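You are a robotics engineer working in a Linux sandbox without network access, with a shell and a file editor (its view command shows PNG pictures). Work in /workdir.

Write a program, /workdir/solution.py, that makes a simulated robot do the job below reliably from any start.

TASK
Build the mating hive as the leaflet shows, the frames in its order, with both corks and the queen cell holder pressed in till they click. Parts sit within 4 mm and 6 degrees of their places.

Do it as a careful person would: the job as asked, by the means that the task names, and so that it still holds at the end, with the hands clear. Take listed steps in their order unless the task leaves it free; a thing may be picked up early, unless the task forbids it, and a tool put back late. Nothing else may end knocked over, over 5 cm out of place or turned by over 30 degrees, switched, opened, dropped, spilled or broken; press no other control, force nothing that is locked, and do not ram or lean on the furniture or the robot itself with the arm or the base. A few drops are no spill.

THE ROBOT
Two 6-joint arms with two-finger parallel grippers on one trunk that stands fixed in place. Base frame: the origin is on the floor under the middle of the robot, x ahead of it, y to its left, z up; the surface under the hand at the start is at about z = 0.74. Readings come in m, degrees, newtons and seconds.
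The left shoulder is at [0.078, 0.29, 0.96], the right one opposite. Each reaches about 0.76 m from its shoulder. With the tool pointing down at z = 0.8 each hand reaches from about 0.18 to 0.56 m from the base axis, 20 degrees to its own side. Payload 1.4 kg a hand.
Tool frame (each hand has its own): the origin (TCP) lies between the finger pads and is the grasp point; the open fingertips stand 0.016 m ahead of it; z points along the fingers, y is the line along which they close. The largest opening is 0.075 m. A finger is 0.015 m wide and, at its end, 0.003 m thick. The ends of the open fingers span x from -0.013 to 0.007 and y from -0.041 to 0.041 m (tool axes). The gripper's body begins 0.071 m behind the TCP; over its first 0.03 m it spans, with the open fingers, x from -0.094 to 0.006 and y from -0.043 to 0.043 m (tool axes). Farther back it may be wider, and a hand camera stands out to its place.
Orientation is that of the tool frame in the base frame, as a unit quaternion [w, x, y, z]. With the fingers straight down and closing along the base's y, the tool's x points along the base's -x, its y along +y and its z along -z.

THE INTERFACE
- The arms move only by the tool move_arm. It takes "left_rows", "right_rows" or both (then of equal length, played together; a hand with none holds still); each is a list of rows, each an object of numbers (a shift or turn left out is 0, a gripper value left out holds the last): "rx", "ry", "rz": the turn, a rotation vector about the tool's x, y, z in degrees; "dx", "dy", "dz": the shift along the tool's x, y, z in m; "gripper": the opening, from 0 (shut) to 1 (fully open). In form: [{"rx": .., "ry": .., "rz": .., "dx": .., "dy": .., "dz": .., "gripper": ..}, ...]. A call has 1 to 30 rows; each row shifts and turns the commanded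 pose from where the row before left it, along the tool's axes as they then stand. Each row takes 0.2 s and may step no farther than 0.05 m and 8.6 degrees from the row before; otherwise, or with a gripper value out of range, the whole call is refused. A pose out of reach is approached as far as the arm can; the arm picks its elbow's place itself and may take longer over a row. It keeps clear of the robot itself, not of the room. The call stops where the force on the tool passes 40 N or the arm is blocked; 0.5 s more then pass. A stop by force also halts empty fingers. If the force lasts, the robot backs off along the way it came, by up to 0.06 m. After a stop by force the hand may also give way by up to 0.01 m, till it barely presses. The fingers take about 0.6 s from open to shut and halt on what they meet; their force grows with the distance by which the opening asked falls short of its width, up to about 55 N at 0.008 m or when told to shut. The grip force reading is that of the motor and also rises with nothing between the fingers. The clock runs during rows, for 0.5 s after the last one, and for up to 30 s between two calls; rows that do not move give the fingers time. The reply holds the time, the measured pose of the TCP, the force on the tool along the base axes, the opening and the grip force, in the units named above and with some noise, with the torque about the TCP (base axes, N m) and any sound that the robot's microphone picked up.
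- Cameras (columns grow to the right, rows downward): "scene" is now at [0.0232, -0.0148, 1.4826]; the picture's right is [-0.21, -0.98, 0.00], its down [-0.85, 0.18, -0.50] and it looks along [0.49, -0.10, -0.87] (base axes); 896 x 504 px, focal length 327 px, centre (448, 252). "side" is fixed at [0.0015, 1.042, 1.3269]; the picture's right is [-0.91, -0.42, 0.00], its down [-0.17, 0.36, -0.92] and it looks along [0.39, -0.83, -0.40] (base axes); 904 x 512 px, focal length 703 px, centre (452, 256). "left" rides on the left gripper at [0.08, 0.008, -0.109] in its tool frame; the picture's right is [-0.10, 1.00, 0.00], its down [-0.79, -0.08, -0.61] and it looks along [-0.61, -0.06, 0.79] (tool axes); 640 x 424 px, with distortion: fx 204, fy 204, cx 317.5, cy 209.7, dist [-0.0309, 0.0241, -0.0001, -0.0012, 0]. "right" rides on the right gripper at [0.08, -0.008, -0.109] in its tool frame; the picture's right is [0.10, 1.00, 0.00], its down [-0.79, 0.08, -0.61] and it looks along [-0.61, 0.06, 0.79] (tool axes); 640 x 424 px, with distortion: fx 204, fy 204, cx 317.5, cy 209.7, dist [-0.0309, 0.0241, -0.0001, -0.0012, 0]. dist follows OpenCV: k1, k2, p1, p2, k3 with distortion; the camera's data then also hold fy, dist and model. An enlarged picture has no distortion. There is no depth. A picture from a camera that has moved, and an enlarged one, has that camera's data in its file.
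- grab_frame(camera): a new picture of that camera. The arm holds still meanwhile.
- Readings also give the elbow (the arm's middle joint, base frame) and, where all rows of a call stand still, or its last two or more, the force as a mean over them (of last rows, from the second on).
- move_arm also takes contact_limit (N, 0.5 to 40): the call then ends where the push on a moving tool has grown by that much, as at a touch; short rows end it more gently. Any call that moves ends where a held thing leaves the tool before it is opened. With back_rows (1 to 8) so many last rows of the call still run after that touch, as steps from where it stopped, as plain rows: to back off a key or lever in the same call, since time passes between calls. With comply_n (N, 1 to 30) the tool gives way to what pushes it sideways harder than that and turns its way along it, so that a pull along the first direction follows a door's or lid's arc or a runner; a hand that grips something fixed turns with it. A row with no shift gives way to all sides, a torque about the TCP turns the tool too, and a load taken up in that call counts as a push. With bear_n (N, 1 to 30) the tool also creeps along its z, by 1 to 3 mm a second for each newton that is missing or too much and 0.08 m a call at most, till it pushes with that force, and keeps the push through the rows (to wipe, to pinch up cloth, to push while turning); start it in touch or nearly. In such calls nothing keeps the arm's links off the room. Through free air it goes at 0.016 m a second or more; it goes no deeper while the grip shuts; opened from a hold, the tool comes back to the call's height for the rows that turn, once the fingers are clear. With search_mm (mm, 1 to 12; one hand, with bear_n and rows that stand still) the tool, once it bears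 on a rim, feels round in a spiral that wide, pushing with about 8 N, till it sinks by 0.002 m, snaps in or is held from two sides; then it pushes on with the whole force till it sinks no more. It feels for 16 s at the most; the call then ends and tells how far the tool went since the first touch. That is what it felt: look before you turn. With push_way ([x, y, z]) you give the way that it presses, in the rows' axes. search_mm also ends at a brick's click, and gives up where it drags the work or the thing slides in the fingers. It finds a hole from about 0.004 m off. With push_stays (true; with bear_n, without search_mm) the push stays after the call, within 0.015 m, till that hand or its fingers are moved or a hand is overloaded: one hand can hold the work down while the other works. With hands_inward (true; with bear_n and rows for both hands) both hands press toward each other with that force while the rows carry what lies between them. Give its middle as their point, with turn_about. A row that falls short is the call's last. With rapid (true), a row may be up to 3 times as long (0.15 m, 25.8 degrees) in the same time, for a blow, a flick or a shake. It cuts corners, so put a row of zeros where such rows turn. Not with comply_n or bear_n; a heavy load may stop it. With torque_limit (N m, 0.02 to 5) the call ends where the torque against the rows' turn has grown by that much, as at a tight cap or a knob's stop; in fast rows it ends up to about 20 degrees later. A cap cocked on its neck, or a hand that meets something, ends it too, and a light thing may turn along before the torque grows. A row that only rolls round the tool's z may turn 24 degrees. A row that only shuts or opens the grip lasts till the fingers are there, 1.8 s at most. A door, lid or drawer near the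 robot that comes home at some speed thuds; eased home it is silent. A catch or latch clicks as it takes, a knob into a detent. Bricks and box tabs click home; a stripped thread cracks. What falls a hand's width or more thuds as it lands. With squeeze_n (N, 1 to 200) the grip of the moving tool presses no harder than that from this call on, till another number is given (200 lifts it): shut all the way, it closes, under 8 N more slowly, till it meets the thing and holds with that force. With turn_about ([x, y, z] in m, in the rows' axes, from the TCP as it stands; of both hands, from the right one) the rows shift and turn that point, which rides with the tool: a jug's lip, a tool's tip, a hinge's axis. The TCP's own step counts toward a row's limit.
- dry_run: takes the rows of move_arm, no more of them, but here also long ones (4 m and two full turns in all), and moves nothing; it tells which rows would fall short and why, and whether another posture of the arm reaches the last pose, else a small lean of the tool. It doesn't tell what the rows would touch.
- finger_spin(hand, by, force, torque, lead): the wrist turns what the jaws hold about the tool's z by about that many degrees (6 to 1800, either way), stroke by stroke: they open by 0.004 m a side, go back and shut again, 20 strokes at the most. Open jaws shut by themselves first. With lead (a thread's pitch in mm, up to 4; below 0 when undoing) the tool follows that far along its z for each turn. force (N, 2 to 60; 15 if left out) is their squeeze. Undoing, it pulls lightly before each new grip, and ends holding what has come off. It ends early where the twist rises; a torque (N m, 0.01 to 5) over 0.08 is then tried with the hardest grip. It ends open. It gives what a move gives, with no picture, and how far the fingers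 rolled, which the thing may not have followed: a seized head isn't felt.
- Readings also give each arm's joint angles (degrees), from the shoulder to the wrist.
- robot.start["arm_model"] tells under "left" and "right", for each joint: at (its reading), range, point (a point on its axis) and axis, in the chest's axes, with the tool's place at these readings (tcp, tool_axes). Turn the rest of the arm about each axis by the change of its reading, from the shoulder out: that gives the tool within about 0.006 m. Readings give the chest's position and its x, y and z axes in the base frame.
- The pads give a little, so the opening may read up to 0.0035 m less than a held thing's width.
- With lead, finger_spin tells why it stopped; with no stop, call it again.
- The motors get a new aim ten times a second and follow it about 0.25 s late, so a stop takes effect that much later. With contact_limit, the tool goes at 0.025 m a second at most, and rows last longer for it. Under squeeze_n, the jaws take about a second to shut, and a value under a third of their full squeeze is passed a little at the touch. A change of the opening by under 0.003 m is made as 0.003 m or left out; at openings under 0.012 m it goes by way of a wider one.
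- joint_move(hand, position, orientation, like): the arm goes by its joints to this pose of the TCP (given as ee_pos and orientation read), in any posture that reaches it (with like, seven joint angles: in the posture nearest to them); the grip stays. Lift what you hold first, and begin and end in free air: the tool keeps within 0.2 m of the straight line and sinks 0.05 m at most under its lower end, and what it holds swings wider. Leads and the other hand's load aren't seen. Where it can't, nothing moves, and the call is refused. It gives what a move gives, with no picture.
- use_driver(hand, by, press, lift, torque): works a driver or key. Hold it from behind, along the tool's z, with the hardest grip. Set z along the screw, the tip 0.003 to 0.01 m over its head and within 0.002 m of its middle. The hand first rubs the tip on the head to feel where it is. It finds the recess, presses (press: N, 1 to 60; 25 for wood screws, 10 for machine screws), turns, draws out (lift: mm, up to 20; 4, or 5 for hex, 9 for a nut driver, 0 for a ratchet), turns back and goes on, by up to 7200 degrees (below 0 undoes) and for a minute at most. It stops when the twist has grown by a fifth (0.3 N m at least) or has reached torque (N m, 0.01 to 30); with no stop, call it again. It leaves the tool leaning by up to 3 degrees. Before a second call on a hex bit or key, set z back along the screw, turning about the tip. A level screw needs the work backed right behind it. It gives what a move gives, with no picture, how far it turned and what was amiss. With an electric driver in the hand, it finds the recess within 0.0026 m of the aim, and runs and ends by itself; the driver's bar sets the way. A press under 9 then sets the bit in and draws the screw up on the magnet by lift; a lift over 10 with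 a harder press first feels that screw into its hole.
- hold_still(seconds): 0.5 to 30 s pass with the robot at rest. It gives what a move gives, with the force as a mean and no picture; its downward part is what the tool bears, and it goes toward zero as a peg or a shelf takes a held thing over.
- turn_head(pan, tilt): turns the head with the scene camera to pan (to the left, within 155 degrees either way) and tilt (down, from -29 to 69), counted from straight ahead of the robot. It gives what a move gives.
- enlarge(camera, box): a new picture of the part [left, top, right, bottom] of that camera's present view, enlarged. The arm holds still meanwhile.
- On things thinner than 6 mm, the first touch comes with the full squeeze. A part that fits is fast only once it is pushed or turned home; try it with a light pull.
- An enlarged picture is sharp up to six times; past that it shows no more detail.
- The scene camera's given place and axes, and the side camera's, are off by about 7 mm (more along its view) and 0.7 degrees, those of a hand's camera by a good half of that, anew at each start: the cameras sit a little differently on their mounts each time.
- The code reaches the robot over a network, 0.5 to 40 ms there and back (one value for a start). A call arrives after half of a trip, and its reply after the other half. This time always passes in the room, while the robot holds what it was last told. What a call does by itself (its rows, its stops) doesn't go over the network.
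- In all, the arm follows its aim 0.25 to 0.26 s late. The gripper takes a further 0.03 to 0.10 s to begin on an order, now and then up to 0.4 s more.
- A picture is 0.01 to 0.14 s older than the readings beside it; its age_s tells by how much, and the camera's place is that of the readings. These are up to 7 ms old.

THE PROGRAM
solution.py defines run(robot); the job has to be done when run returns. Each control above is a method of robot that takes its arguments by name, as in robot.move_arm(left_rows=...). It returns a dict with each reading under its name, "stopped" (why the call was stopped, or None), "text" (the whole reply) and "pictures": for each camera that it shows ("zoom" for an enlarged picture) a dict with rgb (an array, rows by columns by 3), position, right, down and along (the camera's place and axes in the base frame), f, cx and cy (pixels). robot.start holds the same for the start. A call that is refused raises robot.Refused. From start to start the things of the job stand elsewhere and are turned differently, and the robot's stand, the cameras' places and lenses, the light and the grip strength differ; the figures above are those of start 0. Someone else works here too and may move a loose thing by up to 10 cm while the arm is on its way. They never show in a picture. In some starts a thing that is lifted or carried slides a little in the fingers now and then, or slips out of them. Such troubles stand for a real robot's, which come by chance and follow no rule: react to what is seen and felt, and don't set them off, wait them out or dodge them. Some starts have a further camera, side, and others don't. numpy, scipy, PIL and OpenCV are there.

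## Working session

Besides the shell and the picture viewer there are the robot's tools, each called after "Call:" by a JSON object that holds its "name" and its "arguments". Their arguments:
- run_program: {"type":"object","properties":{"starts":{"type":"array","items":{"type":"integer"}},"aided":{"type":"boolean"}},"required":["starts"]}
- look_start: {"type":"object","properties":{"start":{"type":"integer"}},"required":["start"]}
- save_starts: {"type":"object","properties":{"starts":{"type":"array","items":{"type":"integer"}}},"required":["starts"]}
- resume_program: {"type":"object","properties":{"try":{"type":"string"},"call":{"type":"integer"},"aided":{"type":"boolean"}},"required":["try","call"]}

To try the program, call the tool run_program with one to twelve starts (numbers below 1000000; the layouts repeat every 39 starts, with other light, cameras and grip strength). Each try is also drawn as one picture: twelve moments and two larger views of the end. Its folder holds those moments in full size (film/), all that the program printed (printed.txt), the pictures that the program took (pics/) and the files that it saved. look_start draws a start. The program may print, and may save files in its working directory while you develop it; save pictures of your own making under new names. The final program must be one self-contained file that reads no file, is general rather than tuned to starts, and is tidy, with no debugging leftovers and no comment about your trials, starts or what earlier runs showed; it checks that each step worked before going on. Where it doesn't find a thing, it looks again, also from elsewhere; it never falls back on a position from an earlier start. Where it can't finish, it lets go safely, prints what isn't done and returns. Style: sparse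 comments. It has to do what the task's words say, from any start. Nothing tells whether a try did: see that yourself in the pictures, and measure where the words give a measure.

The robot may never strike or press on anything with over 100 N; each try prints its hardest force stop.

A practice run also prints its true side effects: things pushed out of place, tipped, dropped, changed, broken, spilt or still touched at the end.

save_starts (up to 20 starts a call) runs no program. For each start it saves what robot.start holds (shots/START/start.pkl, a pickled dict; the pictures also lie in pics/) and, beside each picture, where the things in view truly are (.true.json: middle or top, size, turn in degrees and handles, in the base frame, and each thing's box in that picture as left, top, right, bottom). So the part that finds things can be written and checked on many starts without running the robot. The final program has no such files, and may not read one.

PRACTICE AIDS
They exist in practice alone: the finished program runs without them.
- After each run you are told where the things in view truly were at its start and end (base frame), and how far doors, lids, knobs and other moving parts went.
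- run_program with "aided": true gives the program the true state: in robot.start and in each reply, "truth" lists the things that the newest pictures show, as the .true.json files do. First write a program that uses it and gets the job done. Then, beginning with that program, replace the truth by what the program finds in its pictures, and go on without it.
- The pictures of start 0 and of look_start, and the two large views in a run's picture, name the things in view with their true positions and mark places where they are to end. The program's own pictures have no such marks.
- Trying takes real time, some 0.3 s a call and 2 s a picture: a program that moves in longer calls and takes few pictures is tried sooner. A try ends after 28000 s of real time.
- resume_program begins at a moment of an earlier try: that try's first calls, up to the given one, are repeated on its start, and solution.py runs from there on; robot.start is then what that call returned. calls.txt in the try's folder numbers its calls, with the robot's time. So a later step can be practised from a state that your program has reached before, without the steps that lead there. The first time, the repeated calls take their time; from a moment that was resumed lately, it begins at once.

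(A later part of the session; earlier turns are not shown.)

Call:
{"name": "run_program", "arguments": {"starts": [89,115,142,96,39,43,44,45,46,47,51,56]}}

```text
start 89: the program ran to its end; ended at 2011 s after 840 calls; force stops 0; side effects: none; picture: runs/024_start89/film.png
truly, at the start (base frame, m): side wall middle [0.495, 0.241, 0.794], turned -92.0 degrees; side wall middle [0.543, 0.239, 0.794], turned -92.0 degrees; entrance wall middle [0.439, 0.181, 0.794], turned -92.0 degrees; entrance slide middle [0.278, 0.035, 0.751], turned -101.0 degrees; vent wall middle [0.443, 0.304, 0.794], turned -92.0 degrees; vent slide middle [0.286, -0.24, 0.744], turned 93.0 degrees; frame feeder middle [0.191, 0.212, 0.78], turned 2.0 degrees; honey frame middle [0.303, 0.287, 0.792], turned -94.0 degrees; dark comb frame middle [0.29, 0.107, 0.792], turned -94.0 degrees; dark comb frame middle [0.309, 0.359, 0.792], turned -94.0 degrees; dark comb frame middle [0.298, 0.215, 0.792], turned -94.0 degrees; honey frame middle [0.293, 0.143, 0.792], turned -94.0 degrees; wax sheet frame middle [0.306, 0.323, 0.792], turned -94.0 degrees; dummy board middle [0.301, 0.251, 0.792], turned -94.0 degrees; crown board middle [0.291, -0.453, 0.753], turned -73.0 degrees; hive roof middle [0.506, -0.448, 0.776], turned 86.0 degrees
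truly, at the end (base frame, m): side wall middle [0.482, -0.096, 0.81], turned -88.0 degrees; side wall middle [0.368, -0.099, 0.81], turned -88.0 degrees; entrance wall middle [0.429, -0.227, 0.81], turned 2.0 degrees; entrance slide middle [0.429, -0.24, 0.794], turned 2.0 degrees; vent wall middle [0.42, 0.029, 0.81], turned -178.0 degrees; vent slide middle [0.42, 0.043, 0.794], turned -178.0 degrees; frame feeder middle [0.422, 0.0, 0.816], turned -88.0 degrees; honey frame middle [0.427, -0.139, 0.816], turned -89.0 degrees; dark comb frame middle [0.424, -0.056, 0.816], turned -89.0 degrees; dark comb frame middle [0.425, -0.112, 0.816], turned -89.0 degrees; dark comb frame middle [0.423, -0.083, 0.816], turned -88.0 degrees; honey frame middle [0.423, -0.028, 0.816], turned -89.0 degrees; wax sheet frame middle [0.427, -0.167, 0.816], turned 91.0 degrees; dummy board middle [0.429, -0.195, 0.816], turned -89.0 degrees; crown board middle [0.426, -0.098, 0.869], turned -88.0 degrees; hive roof middle [0.424, -0.097, 0.894], turned -88.0 degrees

start 115: the program ran to its end; ended at 2794 s after 1010 calls; force stops 0; side effects: none; picture: runs/024_start115/film.png
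truly, at the start (base frame, m): side wall middle [0.613, 0.154, 0.794], turned -90.0 degrees; side wall middle [0.661, 0.154, 0.794], turned -90.0 degrees; entrance wall middle [0.559, 0.092, 0.794], turned -90.0 degrees; entrance slide middle [0.282, -0.413, 0.733], turned -86.0 degrees; vent wall middle [0.56, 0.216, 0.794], turned -90.0 degrees; vent slide middle [0.42, -0.233, 0.749], turned -69.0 degrees; frame feeder middle [0.354, 0.331, 0.78], turned -95.0 degrees; honey frame middle [0.389, 0.185, 0.792], turned -100.0 degrees; dark comb frame middle [0.359, 0.008, 0.792], turned -100.0 degrees; dark comb frame middle [0.401, 0.256, 0.792], turned -100.0 degrees; dark comb frame middle [0.377, 0.114, 0.792], turned -100.0 degrees; honey frame middle [0.365, 0.043, 0.792], turned -100.0 degrees; wax sheet frame middle [0.395, 0.221, 0.792], turned -100.0 degrees; dummy board middle [0.383, 0.15, 0.792], turned -100.0 degrees; crown board middle [0.385, -0.515, 0.753], turned -90.0 degrees; hive roof middle [0.645, -0.552, 0.776], turned -176.0 degrees
truly, at the end (base frame, m): side wall middle [0.558, -0.189, 0.81], turned 90.0 degrees; side wall middle [0.444, -0.189, 0.81], turned -90.0 degrees; entrance wall middle [0.5, -0.316, 0.81], turned 0.0 degrees; entrance slide middle [0.499, -0.329, 0.794], turned 0.0 degrees; vent wall middle [0.5, -0.06, 0.81], turned -180.0 degrees; vent slide middle [0.499, -0.047, 0.794], turned -180.0 degrees; frame feeder middle [0.5, -0.091, 0.816], turned -90.0 degrees; honey frame middle [0.502, -0.231, 0.816], turned 90.0 degrees; dark comb frame middle [0.501, -0.147, 0.816], turned -90.0 degrees; dark comb frame middle [0.501, -0.202, 0.816], turned -90.0 degrees; dark comb frame middle [0.501, -0.175, 0.816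], turned -90.0 degrees; honey frame middle [0.502, -0.118, 0.816], turned -90.0 degrees; wax sheet frame middle [0.502, -0.259, 0.816], turned -90.0 degrees; dummy board middle [0.502, -0.287, 0.816], turned -91.0 degrees; crown board middle [0.501, -0.189, 0.869], turned -90.0 degrees; hive roof middle [0.619, -0.48, 0.776], turned -175.0 degrees
FAILED TimeoutError()

start 142: the program ran to its end; ended at 1828 s after 765 calls; force stops 0; side effects: none; picture: runs/024_start142/film.png
truly, at the start (base frame, m): side wall middle [0.56, 0.095, 0.794], turned -95.0 degrees; side wall middle [0.608, 0.091, 0.794], turned -95.0 degrees; entrance wall middle [0.501, 0.039, 0.794], turned -95.0 degrees; entrance slide middle [0.326, -0.274, 0.747], turned 108.0 degrees; vent wall middle [0.513, 0.162, 0.794], turned -95.0 degrees; vent slide middle [0.368, -0.374, 0.744], turned 10.0 degrees; frame feeder middle [0.317, 0.058, 0.792], turned -96.0 degrees; honey frame middle [0.329, 0.166, 0.792], turned -96.0 degrees; dark comb frame middle [0.31, -0.013, 0.792], turned -96.0 degrees; dark comb frame middle [0.336, 0.237, 0.792], turned -96.0 degrees; dark comb frame middle [0.321, 0.094, 0.792], turned -96.0 degrees; honey frame middle [0.314, 0.022, 0.792], turned -96.0 degrees; wax sheet frame middle [0.333, 0.201, 0.792], turned -96.0 degrees; dummy board middle [0.325, 0.13, 0.792], turned -96.0 degrees; crown board middle [0.337, -0.6, 0.753], turned -90.0 degrees; hive roof middle [0.5, -0.661, 0.776], turned -91.0 degrees
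truly, at the end (base frame, m): side wall middle [0.548, -0.24, 0.81], turned -90.0 degrees; side wall middle [0.434, -0.24, 0.81], turned -90.0 degrees; entrance wall middle [0.49, -0.369, 0.81], turned 0.0 degrees; entrance slide middle [0.49, -0.382, 0.795], turned 0.0 degrees; vent wall middle [0.49, -0.112, 0.81], turned 180.0 degrees; vent slide middle [0.49, -0.099, 0.795], turned 180.0 degrees; frame feeder middle [0.49, -0.142, 0.816], turned -90.0 degrees; honey frame middle [0.492, -0.282, 0.816], turned -90.0 degrees; dark comb frame middle [0.49, -0.197, 0.816], turned -90.0 degrees; dark comb frame middle [0.491, -0.254, 0.816], turned 90.0 degrees; dark comb frame middle [0.49, -0.226, 0.816], turned -90.0 degrees; honey frame middle [0.493, -0.169, 0.816], turned -90.0 degrees; wax sheet frame middle [0.492, -0.31, 0.816], turned -90.0 degrees; dummy board middle [0.491, -0.338, 0.816], turned -90.0 degrees; crown board middle [0.492, -0.24, 0.869], turned -90.0 degrees; hive roof middle [0.489, -0.238, 0.894], turned 90.0 degrees

start 96: the program ran to its end; ended at 2314 s after 930 calls; force stops 1, the hardest at 45 N; side effects: none; picture: runs/024_start96/film.png
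truly, at the start (base frame, m): side wall middle [0.449, 0.207, 0.794], turned -101.0 degrees; side wall middle [0.496, 0.198, 0.794], turned -101.0 degrees; entrance wall middle [0.385, 0.156, 0.794], turned -101.0 degrees; entrance slide middle [0.234, -0.283, 0.744], turned 70.0 degrees; vent wall middle [0.408, 0.278, 0.794], turned -101.0 degrees; vent slide middle [0.257, -0.118, 0.747], turned -54.0 degrees; frame feeder middle [0.34, 0.369, 0.78], turned 91.0 degrees; honey frame middle [0.259, 0.232, 0.792], turned -88.0 degrees; dark comb frame middle [0.266, 0.052, 0.792], turned -88.0 degrees; dark comb frame middle [0.256, 0.304, 0.792], turned -88.0 degrees; dark comb frame middle [0.262, 0.16, 0.792], turned -88.0 degrees; honey frame middle [0.265, 0.088, 0.792], turned -88.0 degrees; wax sheet frame middle [0.257, 0.268, 0.792], turned -88.0 degrees; dummy board middle [0.26, 0.196, 0.792], turned -88.0 degrees; crown board middle [0.312, -0.481, 0.753], turned 91.0 degrees; hive roof middle [0.502, -0.508, 0.776], turned -82.0 degrees
truly, at the end (base frame, m): side wall middle [0.382, -0.142, 0.81], turned -91.0 degrees; side wall middle [0.496, -0.143, 0.81], turned -91.0 degrees; entrance wall middle [0.438, -0.27, 0.81], turned -1.0 degrees; entrance slide middle [0.437, -0.283, 0.795], turned -1.0 degrees; vent wall middle [0.44, -0.012, 0.81], turned 179.0 degrees; vent slide middle [0.439, 0.001, 0.795], turned 179.0 degrees; frame feeder middle [0.44, -0.045, 0.816], turned 89.0 degrees; honey frame middle [0.44, -0.184, 0.816], turned -91.0 degrees; dark comb frame middle [0.439, -0.101, 0.816], turned -91.0 degrees; dark comb frame middle [0.44, -0.156, 0.816], turned 89.0 degrees; dark comb frame middle [0.441, -0.128, 0.816], turned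 -91.0 degrees; honey frame middle [0.44, -0.073, 0.816], turned -91.0 degrees; wax sheet frame middle [0.44, -0.212, 0.816], turned -91.0 degrees; dummy board middle [0.439, -0.24, 0.816], turned 89.0 degrees; crown board middle [0.44, -0.142, 0.869], turned 89.0 degrees; hive roof middle [0.437, -0.141, 0.894], turned 89.0 degrees

start 39: the program ran to its end; ended at 2202 s after 918 calls; force stops 0; side effects: none; picture: runs/024_start39/film.png
truly, at the start (base frame, m): side wall middle [0.623, 0.151, 0.794], turned -88.0 degrees; side wall middle [0.671, 0.153, 0.794], turned -88.0 degrees; entrance wall middle [0.571, 0.088, 0.794], turned -88.0 degrees; entrance slide middle [0.391, -0.379, 0.744], turned -140.0 degrees; vent wall middle [0.567, 0.212, 0.794], turned -88.0 degrees; vent slide middle [0.316, -0.211, 0.744], turned -149.0 degrees; frame feeder middle [0.402, 0.154, 0.792], turned -92.0 degrees; honey frame middle [0.406, 0.262, 0.792], turned -92.0 degrees; dark comb frame middle [0.399, 0.082, 0.792], turned -92.0 degrees; dark comb frame middle [0.408, 0.334, 0.792], turned -92.0 degrees; dark comb frame middle [0.403, 0.19, 0.792], turned -92.0 degrees; honey frame middle [0.4, 0.118, 0.792], turned -92.0 degrees; wax sheet frame middle [0.407, 0.298, 0.792], turned -92.0 degrees; dummy board middle [0.404, 0.226, 0.792], turned -92.0 degrees; crown board middle [0.387, -0.598, 0.753], turned 98.0 degrees; hive roof middle [0.572, -0.547, 0.776], turned -90.0 degrees
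truly, at the end (base frame, m): side wall middle [0.597, -0.14, 0.81], turned -90.0 degrees; side wall middle [0.483, -0.14, 0.81], turned -90.0 degrees; entrance wall middle [0.541, -0.268, 0.81], turned 0.0 degrees; entrance slide middle [0.541, -0.281, 0.794], turned 0.0 degrees; vent wall middle [0.541, -0.012, 0.81], turned 180.0 degrees; vent slide middle [0.541, 0.002, 0.794], turned 180.0 degrees; frame feeder middle [0.541, -0.041, 0.816], turned -90.0 degrees; honey frame middle [0.541, -0.182, 0.816], turned 90.0 degrees; dark comb frame middle [0.541, -0.097, 0.816], turned -90.0 degrees; dark comb frame middle [0.541, -0.154, 0.816], turned 90.0 degrees; dark comb frame middle [0.539, -0.126, 0.816], turned 90.0 degrees; honey frame middle [0.541, -0.069, 0.816], turned -90.0 degrees; wax sheet frame middle [0.54, -0.21, 0.816], turned 90.0 degrees; dummy board middle [0.54, -0.238, 0.816], turned -90.0 degrees; crown board middle [0.541, -0.14, 0.869], turned 90.0 degrees; hive roof middle [0.541, -0.14, 0.894], turned 90.0 degrees

start 43: the program ran to its end; ended at 2103 s after 857 calls; force stops 0; side effects: none; picture: runs/024_start43/film.png
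truly, at the start (base frame, m): side wall middle [0.45, 0.074, 0.794], turned -103.0 degrees; side wall middle [0.497, 0.063, 0.794], turned -103.0 degrees; entrance wall middle [0.385, 0.025, 0.794], turned -103.0 degrees; entrance slide middle [0.304, -0.155, 0.758], turned 140.0 degrees; vent wall middle [0.411, 0.146, 0.794], turned -103.0 degrees; vent slide middle [0.262, -0.222, 0.759], turned 23.0 degrees; frame feeder middle [0.256, 0.039, 0.792], turned -90.0 degrees; honey frame middle [0.257, 0.147, 0.792], turned -90.0 degrees; dark comb frame middle [0.256, -0.033, 0.792], turned -90.0 degrees; dark comb frame middle [0.257, 0.219, 0.792], turned -90.0 degrees; dark comb frame middle [0.256, 0.075, 0.792], turned -90.0 degrees; honey frame middle [0.256, 0.003, 0.792], turned -90.0 degrees; wax sheet frame middle [0.257, 0.183, 0.792], turned -90.0 degrees; dummy board middle [0.257, 0.111, 0.792], turned -90.0 degrees; crown board middle [0.25, -0.569, 0.753], turned -89.0 degrees; hive roof middle [0.614, -0.581, 0.776], turned -22.0 degrees
truly, at the end (base frame, m): side wall middle [0.385, -0.24, 0.81], turned -90.0 degrees; side wall middle [0.499, -0.24, 0.81], turned -90.0 degrees; entrance wall middle [0.442, -0.368, 0.81], turned 0.0 degrees; entrance slide middle [0.443, -0.381, 0.794], turned 0.0 degrees; vent wall middle [0.442, -0.112, 0.81], turned -180.0 degrees; vent slide middle [0.441, -0.099, 0.794], turned -180.0 degrees; frame feeder middle [0.441, -0.142, 0.816], turned -90.0 degrees; honey frame middle [0.442, -0.281, 0.816], turned -90.0 degrees; dark comb frame middle [0.442, -0.198, 0.816], turned -90.0 degrees; dark comb frame middle [0.441, -0.254, 0.816], turned 90.0 degrees; dark comb frame middle [0.442, -0.226,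 0.816], turned -90.0 degrees; honey frame middle [0.444, -0.17, 0.816], turned -90.0 degrees; wax sheet frame middle [0.443, -0.309, 0.816], turned -90.0 degrees; dummy board middle [0.443, -0.338, 0.816], turned -90.0 degrees; crown board middle [0.443, -0.241, 0.869], turned -90.0 degrees; hive roof middle [0.444, -0.238, 0.894], turned 90.0 degrees

start 44: the program ran to its end; ended at 1920 s after 826 calls; force stops 0; side effects: none; picture: runs/024_start44/film.png
truly, at the start (base frame, m): side wall middle [0.563, 0.022, 0.794], turned -85.0 degrees; side wall middle [0.61, 0.026, 0.794], turned -85.0 degrees; entrance wall middle [0.514, -0.045, 0.794], turned -85.0 degrees; entrance slide middle [0.366, -0.405, 0.744], turned 178.0 degrees; vent wall middle [0.504, 0.079, 0.794], turned -85.0 degrees; vent slide middle [0.268, -0.361, 0.744], turned -78.0 degrees; frame feeder middle [0.243, -0.043, 0.78], turned -9.0 degrees; honey frame middle [0.348, 0.129, 0.792], turned -87.0 degrees; dark comb frame middle [0.358, -0.051, 0.792], turned -87.0 degrees; dark comb frame middle [0.344, 0.2, 0.792], turned -87.0 degrees; dark comb frame middle [0.352, 0.057, 0.792], turned -87.0 degrees; honey frame middle [0.356, -0.015, 0.792], turned -87.0 degrees; wax sheet frame middle [0.346, 0.164, 0.792], turned -87.0 degrees; dummy board middle [0.35, 0.093, 0.792], turned -87.0 degrees; crown board middle [0.384, -0.614, 0.753], turned -80.0 degrees; hive roof middle [0.649, -0.726, 0.776], turned 48.0 degrees
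truly, at the end (base frame, m): side wall middle [0.551, -0.289, 0.81], turned -90.0 degrees; side wall middle [0.437, -0.289, 0.81], turned -90.0 degrees; entrance wall middle [0.494, -0.418, 0.81], turned 0.0 degrees; entrance slide middle [0.494, -0.431, 0.794], turned 0.0 degrees; vent wall middle [0.494, -0.161, 0.81], turned 180.0 degrees; vent slide middle [0.495, -0.148, 0.795], turned 180.0 degrees; frame feeder middle [0.494, -0.191, 0.816], turned -90.0 degrees; honey frame middle [0.494, -0.331, 0.816], turned -90.0 degrees; dark comb frame middle [0.495, -0.248, 0.816], turned -90.0 degrees; dark comb frame middle [0.495, -0.303, 0.816], turned -90.0 degrees; dark comb frame middle [0.494, -0.275, 0.816], turned -90.0 degrees; honey frame middle [0.493, -0.219, 0.816], turned -90.0 degrees; wax sheet frame middle [0.495, -0.359, 0.816], turned -91.0 degrees; dummy board middle [0.494, -0.387, 0.816], turned -90.0 degrees; crown board middle [0.495, -0.289, 0.869], turned -90.0 degrees; hive roof middle [0.493, -0.29, 0.894], turned 90.0 degrees

start 45: the program ran to its end; ended at 2634 s after 1071 calls; force stops 0; side effects: none; picture: runs/024_start45/film.png
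truly, at the start (base frame, m): side wall middle [0.622, 0.108, 0.794], turned -102.0 degrees; side wall middle [0.669, 0.099, 0.794], turned -102.0 degrees; entrance wall middle [0.556, 0.059, 0.794], turned -102.0 degrees; entrance slide middle [0.4, -0.387, 0.744], turned 164.0 degrees; vent wall middle [0.582, 0.18, 0.794], turned -102.0 degrees; vent slide middle [0.37, -0.21, 0.744], turned -179.0 degrees; frame feeder middle [0.432, 0.097, 0.792], turned -84.0 degrees; honey frame middle [0.42, 0.204, 0.792], turned -84.0 degrees; dark comb frame middle [0.44, 0.025, 0.792], turned -84.0 degrees; dark comb frame middle [0.412, 0.276, 0.792], turned -84.0 degrees; dark comb frame middle [0.428, 0.133, 0.792], turned -84.0 degrees; honey frame middle [0.436, 0.061, 0.792], turned -84.0 degrees; wax sheet frame middle [0.416, 0.24, 0.792], turned -84.0 degrees; dummy board middle [0.424, 0.168, 0.792], turned -84.0 degrees; crown board middle [0.423, -0.566, 0.753], turned -82.0 degrees; hive roof middle [0.638, -0.573, 0.776], turned -92.0 degrees
truly, at the end (base frame, m): side wall middle [0.499, -0.189, 0.81], turned -89.0 degrees; side wall middle [0.613, -0.187, 0.81], turned 91.0 degrees; entrance wall middle [0.557, -0.317, 0.81], turned 1.0 degrees; entrance slide middle [0.556, -0.33, 0.794], turned 1.0 degrees; vent wall middle [0.554, -0.06, 0.81], turned -179.0 degrees; vent slide middle [0.555, -0.047, 0.794], turned -179.0 degrees; frame feeder middle [0.556, -0.089, 0.816], turned -89.0 degrees; honey frame middle [0.558, -0.23, 0.816], turned 91.0 degrees; dark comb frame middle [0.556, -0.146, 0.816], turned -89.0 degrees; dark comb frame middle [0.556, -0.202, 0.816], turned 91.0 degrees; dark comb frame middle [0.556, -0.174, 0.816],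 turned -90.0 degrees; honey frame middle [0.556, -0.118, 0.816], turned -89.0 degrees; wax sheet frame middle [0.558, -0.257, 0.816], turned -89.0 degrees; dummy board middle [0.559, -0.286, 0.816], turned -90.0 degrees; crown board middle [0.557, -0.188, 0.869], turned -89.0 degrees; hive roof middle [0.555, -0.187, 0.894], turned 91.0 degrees

start 46: the program ran to its end; ended at 2044 s after 847 calls; force stops 0; side effects: none; picture: runs/024_start46/film.png
truly, at the start (base frame, m): side wall middle [0.568, 0.146, 0.794], turned -95.0 degrees; side wall middle [0.615, 0.142, 0.794], turned -95.0 degrees; entrance wall middle [0.509, 0.089, 0.794], turned -95.0 degrees; entrance slide middle [0.406, -0.085, 0.755], turned -103.0 degrees; vent wall middle [0.519, 0.212, 0.794], turned -95.0 degrees; vent slide middle [0.648, -0.137, 0.744], turned -80.0 degrees; frame feeder middle [0.317, 0.096, 0.792], turned -88.0 degrees; honey frame middle [0.314, 0.204, 0.792], turned -88.0 degrees; dark comb frame middle [0.319, 0.025, 0.792], turned -88.0 degrees; dark comb frame middle [0.312, 0.276, 0.792], turned -88.0 degrees; dark comb frame middle [0.316, 0.132, 0.792], turned -88.0 degrees; honey frame middle [0.318, 0.06, 0.792], turned -88.0 degrees; wax sheet frame middle [0.313, 0.24, 0.792], turned -88.0 degrees; dummy board middle [0.315, 0.168, 0.792], turned -88.0 degrees; crown board middle [0.343, -0.492, 0.753], turned -94.0 degrees; hive roof middle [0.557, -0.518, 0.776], turned -95.0 degrees
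truly, at the end (base frame, m): side wall middle [0.548, -0.139, 0.81], turned -90.0 degrees; side wall middle [0.434, -0.138, 0.81], turned -90.0 degrees; entrance wall middle [0.491, -0.268, 0.81], turned 0.0 degrees; entrance slide middle [0.491, -0.281, 0.794], turned 0.0 degrees; vent wall middle [0.49, -0.012, 0.81], turned 180.0 degrees; vent slide middle [0.489, 0.001, 0.794], turned 180.0 degrees; frame feeder middle [0.492, -0.041, 0.816], turned -90.0 degrees; honey frame middle [0.491, -0.181, 0.816], turned -90.0 degrees; dark comb frame middle [0.492, -0.096, 0.816], turned -90.0 degrees; dark comb frame middle [0.492, -0.153, 0.816], turned -91.0 degrees; dark comb frame middle [0.492, -0.125, 0.816], turned -91.0 degrees; honey frame middle [0.492, -0.068, 0.816], turned -90.0 degrees; wax sheet frame middle [0.492, -0.209, 0.816], turned 90.0 degrees; dummy board middle [0.492, -0.237, 0.816], turned -91.0 degrees; crown board middle [0.491, -0.14, 0.869], turned -90.0 degrees; hive roof middle [0.492, -0.141, 0.894], turned 90.0 degrees

start 47: the program ran to its end; ended at 2009 s after 840 calls; force stops 0; side effects: none; picture: runs/024_start47/film.png
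truly, at the start (base frame, m): side wall middle [0.501, 0.171, 0.794], turned -82.0 degrees; side wall middle [0.549, 0.179, 0.794], turned -82.0 degrees; entrance wall middle [0.457, 0.102, 0.794], turned -82.0 degrees; entrance slide middle [0.212, -0.118, 0.744], turned -175.0 degrees; vent wall middle [0.439, 0.225, 0.794], turned -82.0 degrees; vent slide middle [0.567, -0.167, 0.744], turned 68.0 degrees; frame feeder middle [0.243, -0.007, 0.78], turned -89.0 degrees; honey frame middle [0.251, 0.245, 0.792], turned -89.0 degrees; dark comb frame middle [0.253, 0.065, 0.792], turned -89.0 degrees; dark comb frame middle [0.25, 0.317, 0.792], turned -89.0 degrees; dark comb frame middle [0.252, 0.173, 0.792], turned -89.0 degrees; honey frame middle [0.253, 0.101, 0.792], turned -89.0 degrees; wax sheet frame middle [0.25, 0.281, 0.792], turned -89.0 degrees; dummy board middle [0.251, 0.209, 0.792], turned -89.0 degrees; crown board middle [0.286, -0.506, 0.753], turned -76.0 degrees; hive roof middle [0.506, -0.492, 0.776], turned -78.0 degrees
truly, at the end (base frame, m): side wall middle [0.497, -0.144, 0.81], turned -89.0 degrees; side wall middle [0.382, -0.146, 0.81], turned -89.0 degrees; entrance wall middle [0.441, -0.273, 0.81], turned 1.0 degrees; entrance slide middle [0.441, -0.286, 0.795], turned 1.0 degrees; vent wall middle [0.437, -0.016, 0.81], turned -179.0 degrees; vent slide middle [0.436, -0.003, 0.794], turned -179.0 degrees; frame feeder middle [0.438, -0.047, 0.816], turned -89.0 degrees; honey frame middle [0.439, -0.187, 0.816], turned -89.0 degrees; dark comb frame middle [0.439, -0.104, 0.816], turned -89.0 degrees; dark comb frame middle [0.44, -0.159, 0.816], turned 91.0 degrees; dark comb frame middle [0.441, -0.131, 0.816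], turned -89.0 degrees; honey frame middle [0.439, -0.076, 0.816], turned -89.0 degrees; wax sheet frame middle [0.44, -0.215, 0.816], turned -89.0 degrees; dummy board middle [0.442, -0.243, 0.816], turned -89.0 degrees; crown board middle [0.44, -0.144, 0.869], turned -89.0 degrees; hive roof middle [0.441, -0.145, 0.894], turned -89.0 degrees

start 51: the program ran to its end; ended at 2123 s after 855 calls; force stops 0; side effects: none; picture: runs/024_start51/film.png
truly, at the start (base frame, m): side wall middle [0.472, 0.15, 0.794], turned -89.0 degrees; side wall middle [0.52, 0.151, 0.794], turned -89.0 degrees; entrance wall middle [0.419, 0.087, 0.794], turned -89.0 degrees; entrance slide middle [0.336, -0.102, 0.744], turned -142.0 degrees; vent wall middle [0.417, 0.211, 0.794], turned -89.0 degrees; vent slide middle [0.201, -0.231, 0.744], turned 168.0 degrees; frame feeder middle [0.576, 0.243, 0.78], turned 0.0 degrees; honey frame middle [0.299, 0.244, 0.792], turned -88.0 degrees; dark comb frame middle [0.306, 0.064, 0.792], turned -88.0 degrees; dark comb frame middle [0.297, 0.316, 0.792], turned -88.0 degrees; dark comb frame middle [0.302, 0.172, 0.792], turned -88.0 degrees; honey frame middle [0.305, 0.1, 0.792], turned -88.0 degrees; wax sheet frame middle [0.298, 0.28, 0.792], turned -88.0 degrees; dummy board middle [0.301, 0.208, 0.792], turned -88.0 degrees; crown board middle [0.288, -0.42, 0.753], turned -89.0 degrees; hive roof middle [0.464, -0.478, 0.776], turned -88.0 degrees
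truly, at the end (base frame, m): side wall middle [0.456, -0.14, 0.81], turned -91.0 degrees; side wall middle [0.342, -0.137, 0.81], turned -91.0 degrees; entrance wall middle [0.396, -0.267, 0.81], turned -1.0 degrees; entrance slide middle [0.396, -0.28, 0.794], turned -1.0 degrees; vent wall middle [0.401, -0.01, 0.81], turned 179.0 degrees; vent slide middle [0.402, 0.003, 0.794], turned 179.0 degrees; frame feeder middle [0.402, -0.041, 0.816], turned 89.0 degrees; honey frame middle [0.397, -0.18, 0.816], turned 89.0 degrees; dark comb frame middle [0.4, -0.097, 0.816], turned -91.0 degrees; dark comb frame middle [0.4, -0.153, 0.816], turned -91.0 degrees; dark comb frame middle [0.399, -0.124, 0.816], turned -91.0 degrees; honey frame middle [0.401, -0.068, 0.816], turned -91.0 degrees; wax sheet frame middle [0.398, -0.208, 0.816], turned 89.0 degrees; dummy board middle [0.397, -0.236, 0.816], turned -91.0 degrees; crown board middle [0.4, -0.137, 0.869], turned -91.0 degrees; hive roof middle [0.398, -0.14, 0.894], turned 89.0 degrees

start 56: the program ran to its end; ended at 2014 s after 823 calls; force stops 0; side effects: none; picture: runs/024_start56/film.png
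truly, at the start (base frame, m): side wall middle [0.606, 0.101, 0.794], turned -81.0 degrees; side wall middle [0.653, 0.109, 0.794], turned -81.0 degrees; entrance wall middle [0.563, 0.031, 0.794], turned -81.0 degrees; entrance slide middle [0.652, -0.321, 0.744], turned -171.0 degrees; vent wall middle [0.543, 0.153, 0.794], turned -81.0 degrees; vent slide middle [0.298, -0.163, 0.744], turned 99.0 degrees; frame feeder middle [0.406, 0.315, 0.78], turned 118.0 degrees; honey frame middle [0.39, 0.176, 0.792], turned -90.0 degrees; dark comb frame middle [0.39, -0.004, 0.792], turned -90.0 degrees; dark comb frame middle [0.39, 0.248, 0.792], turned -90.0 degrees; dark comb frame middle [0.39, 0.104, 0.792], turned -90.0 degrees; honey frame middle [0.39, 0.032, 0.792], turned -90.0 degrees; wax sheet frame middle [0.39, 0.212, 0.792], turned -90.0 degrees; dummy board middle [0.39, 0.14, 0.792], turned -90.0 degrees; crown board middle [0.364, -0.514, 0.753], turned -92.0 degrees; hive roof middle [0.569, -0.54, 0.776], turned -96.0 degrees
truly, at the end (base frame, m): side wall middle [0.559, -0.193, 0.81], turned -92.0 degrees; side wall middle [0.446, -0.189, 0.81], turned -92.0 degrees; entrance wall middle [0.498, -0.321, 0.81], turned -2.0 degrees; entrance slide middle [0.497, -0.335, 0.795], turned -2.0 degrees; vent wall middle [0.506, -0.063, 0.81], turned 178.0 degrees; vent slide middle [0.505, -0.05, 0.794], turned 178.0 degrees; frame feeder middle [0.507, -0.093, 0.816], turned 88.0 degrees; honey frame middle [0.502, -0.233, 0.816], turned -92.0 degrees; dark comb frame middle [0.505, -0.149, 0.816], turned -92.0 degrees; dark comb frame middle [0.503, -0.205, 0.816], turned 88.0 degrees; dark comb frame middle [0.504, -0.177, 0.816], turned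 -92.0 degrees; honey frame middle [0.505, -0.121, 0.816], turned -92.0 degrees; wax sheet frame middle [0.499, -0.261, 0.816], turned 88.0 degrees; dummy board middle [0.501, -0.289, 0.816], turned -92.0 degrees; crown board middle [0.503, -0.192, 0.869], turned -92.0 degrees; hive roof middle [0.502, -0.19, 0.894], turned 88.0 degrees
```

```bash
cd /workdir; ls runs | tail -14; for d in runs/024_start*; do echo $d $(grep -c snap $d/log.txt) $(grep -c SKIP $d/log.txt) $(grep -c SNAG $d/log.txt) $(wc -l < $d/calls.txt); done
```

```text
023_start76
023_start77
024_start115
024_start142
024_start39
024_start43
024_start44
024_start45
024_start46
024_start47
024_start51
024_start56
024_start89
024_start96
runs/024_start115 3 0 4 1010
runs/024_start142 3 0 0 765
runs/024_start39 3 0 1 918
runs/024_start43 3 0 8 857
runs/024_start44 3 0 1 826
runs/024_start45 3 0 4 1071
runs/024_start46 3 0 0 847
runs/024_start47 3 0 1 840
runs/024_start51 3 0 0 855
runs/024_start56 3 0 0 823
runs/024_start89 3 0 1 840
runs/024_start96 3 0 2 930
```

```bash
cd /workdir; cat lg.sh; cat build.py; wc -l src/*
```

```text
#!/bin/bash
# lg.sh run [from to] : summary, or details between call numbers
if [ -z "$2" ]; then grep -E 'STEP|SNAG|DEBUGERR|REVIEW|INSERTED|STOPPED|TEXT|SKIPPED|END|NOTE|BEAR|FAILED|Error' runs/$1/log.txt | sed -E 's/np.float64//g; s/([0-9]\.[0-9]{4})[0-9]+/\1/g; s/array//g' | cut -c1-${W:-170}
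else awk -v a=$2 -v b=$3 '$1>=a && $1<=b' runs/$1/log.txt | sed -E 's/ +/ /g; s/\[ /[/g; s/ \]/]/g; s/-0\. /0 /g; s/-0\.\]/0]/g; s/\. / /g; s/ [0-9.]+s$//' | cut -c1-${W:-170}; fi
"""build.py [final] | [last=N] [skip=a,b] [ck=path] [extra=file]"""
import sys,glob,zlib,base64
a=dict(x.split('=') if '=' in x else (x,1) for x in sys.argv[1:])
s=''.join(open(f).read() for f in sorted(glob.glob('src/[a-x]_*.py')))
if 'final' not in a:
    s+=open('z_debug.py').read()
    s+='\nLAST=%s\nSKIP=[%s]\n'%(a.get('last',99),a.get('skip',''))
    s+='CAP=%s\n'%a.get('cap',5400)
    import pickle
    s+='PER=%r\n'%{tuple(pickle.load(open('shots/%s/start.pkl'%k,'rb'))['left_ee_pos']):v for k,v in eval(a.get('per','{}')).items()}
    if 'ck' in a:
        import pickle
        st=pickle.load(open(a['ck'],'rb'))
        for h in st['lens']: st['lens'][h]['rgb']=st['lens'][h]['rgb']*0
        print('resume at call',st['n'])
        s+='import zlib,base64\nCKPT=zlib.decompress(base64.b85decode(%r))\n'%base64.b85encode(zlib.compress(pickle.dumps(st)))
    else: s+='CKPT=None\n'
    if 'extra' in a: s+=open(a['extra']).read()
compile(s,'solution.py','exec')
open('solution.py','w').write(s)
   206 src/a_kin.py
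   126 src/b_solid.py
   121 src/c_shapes.py
   324 src/d_see.py
   190 src/e_find.py
   320 src/f_world.py
   166 src/g_hand.py
   424 src/h_plan.py
   220 src/i_arm.py
   390 src/j_job.py
   383 src/k_build.py
  2870 total
```

```bash
cd /workdir; W=150 ./lg.sh 024_start115 | grep -v -E 'INSERTED|REVIEW' | tail -60; for d in 39 43 44 45 47 89 96; do echo == $d; grep -E 'SNAG|STOPPED.*force' runs/024_start$d/log.txt | cut -c1-170; done
```

```text
 167 NOTE slide drag 3.1485 right [-8.1 -7.5  0.  -0.   0.  -2.3]
 194 NOTE search [] missing []
 194 NOTE shove hive    [ 504.3 -204.7  804. ]
 194 NOTE slide drag 3.3663 left [-7.7 -5.1  0.  -0.   0.  -3.3]
 206 SNAG the fingers do not get round the hive ['prepare', 'shift_to', 'shift', 'shove', 'close_on']
 217 NOTE search [] missing []
 217 NOTE prepare
 217 NOTE scan 
 220 NOTE search [('vent slide', ([ 300.9, -230.3,  746.3]), ([-0. ,  0.9,  0.4]), np.True_)] missing []
 220 NOTE shove hive    [ 504.5 -204.6  803.9]
 220 NOTE slide drag 5.0914 right [-10.4  -7.    0.   -0.   -0.   -2.7]
 243 NOTE search [] missing []
 243 NOTE shove hive    [ 496.7 -208.2  803.9]
 243 NOTE slide None inf None False
 243 NOTE set_aside holder  [ 661.2 -108.5  751.5]
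 247 NOTE fetch holder  [ 660.  -109.2  752.8]
 263 NOTE scan  ['holder']
 265 NOTE search [('holder', ([ 346.6, -307.9,  750.8]), ([ 1., -0., -0.]), np.True_)] missing []
 265 STEP 0 side wall real 1701s clock 963
 284 NOTE hand_over left 
 320 STEP 1 side wall real 1892s clock 1092
 354 STEP 2 vent wall real 2002s clock 1168
 369 NOTE set_down left 
 407 STEP 3 entrance wall real 2181s clock 1284
 422 NOTE set_down left 
 461 STEP 4 vent slide real 2380s clock 1424
 474 NOTE hand_over right 
 505 STEP 5 entrance slide real 2584s clock 1521
 512 NOTE set_aside entrance slide  [ 277.8 -418.6  734. ]
 515 NOTE fetch entrance slide  [ 277.4 -418.9  734.3]
 530 NOTE scan  ['entrance slide']
 533 NOTE search [('entrance slide', ([ 283.1, -225.9,  746.2]), ([0. , 0.9, 0.4]), np.True_)] missing []
 550 NOTE hand_over left 
 573 SNAG the right arm lags behind ['advance', 'insert', 'reach', 'go', 'follow']
 589 STEP 6 feeder real 2970s clock 1762
 624 STEP 7 honey frame real 3102s clock 1850
 650 STEP 8 dark frame real 3202s clock 1920
 673 STEP 9 dark frame real 3295s clock 1970
 698 STEP 10 dark frame real 3393s clock 2026
 713 NOTE set_down left 
 747 STEP 11 honey frame real 3564s clock 2150
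 762 NOTE set_down left 
 798 STEP 12 wax frame real 3709s clock 2281
 811 NOTE set_down left 
 854 STEP 13 dummy real 3895s clock 2427
 883 STEP 14 crown board real 3987s clock 2494
 906 STEP 15 cork real 4058s clock 2550
 927 NOTE press cork  [ 497.2 -111.9  867.7]
 935 BEAR {'bear_n': 30, 'push_way': [-0.1746, -0.0013, 0.9846]} ["right joints allow a turn about the tool's z of: [220.0, -10.0]", 'heard: snap']
 937 STEP 16 cork real 4153s clock 2623
 960 NOTE press cork  [ 498.  -278.5  869.3]
 968 BEAR {'bear_n': 30, 'push_way': [-0.0005, -0.0017, 0.9999]} ["right joints allow a turn about the tool's z of: [220.0, -20.0]", 'heard: snap']
 970 STEP 17 holder real 4259s clock 2698
 996 NOTE press holder  [ 498.8 -194.2  859.6]
1004 BEAR {'bear_n': 30, 'push_way': [0.0114, -0.0045, 0.9999]} ["right joints allow a turn about the tool's z of: [220.0, -10.0]", 'heard: snap']
1006 STEP 18 roof real 4391s clock 2781
1010 FAILED ^^^^^^^^^^^^^^^^^^^^^^^^^^^^
    if time.time() - T00 > CAP: raise TimeoutError
TimeoutError
1010 END real 4404s [('roof', ([ 641.8, -555.6,  775.9])), ('hive', ([ 496.5, -207.2,  803.9]))]
== 39
 785 SNAG the holder is not where it was ['advance', 'pick', 'take', 'close_on', 'see_part']
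== 43
  49 SNAG stopped in row 4 (left hand): the held thing left the tool; the commanded pose is now the measured one ['set_aside', 'fetch', 'close_on', 'grip', 'play']
 205 SNAG the entrance wall has slid in the fingers ['run', 'step', 'advance', 'pick', 'see_load']
 304 SNAG the entrance slide has slid in the fingers ['run', 'step', 'advance', 'pick', 'see_load']
 315 SNAG the entrance slide is not where it was ['advance', 'hand_over', 'take', 'close_on', 'see_part']
 328 SNAG the entrance slide is not where it was ['advance', 'hand_over', 'take', 'close_on', 'see_part']
 339 SNAG the entrance slide is not where it was ['step', 'advance', 'hand_over', 'sight', 'see_part']
 620 SNAG the wax frame has slid in the fingers ['run', 'step', 'advance', 'pick', 'see_load']
 725 SNAG the cork is not where it was ['advance', 'pick', 'take', 'close_on', 'see_part']
== 44
 734 SNAG the roof is not where it was ['advance', 'free', 'shove', 'sight', 'see_part']
== 45
  38 SNAG the cork is not where it was ['free', 'set_aside', 'fetch', 'close_on', 'see_part']
 193 SNAG the fingers do not get round the holder ['<genexpr>', 'free', 'set_aside', 'fetch', 'close_on']
 389 SNAG the entrance wall is not where it was ['run', 'step', 'advance', 'sight', 'see_part']
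 917 SNAG the cork does not go in ['<module>', 'run', 'step', 'advance', 'insert']
== 47
 287 SNAG the fingers do not get round the vent slide ['step', 'advance', 'hand_over', 'take', 'close_on']
== 89
  42 SNAG the fingers have no sound hold of the vent slide ['sort_out', '<genexpr>', 'free', 'set_aside', 'fetch']
== 96
  59 STOPPED stopped in row 3 (right hand): the force on the tool passed its limit at 45 N (the readings are from after the stop); the commanded pose is now the measured 
  59 SNAG stopped in row 3 (right hand): the force on the tool passed its limit at 45 N (the readings are from after the stop); the commanded pose is now the measured one
 796 SNAG no way to get at the holder ['_run_code', '<module>', 'run', 'step', 'advance']
```

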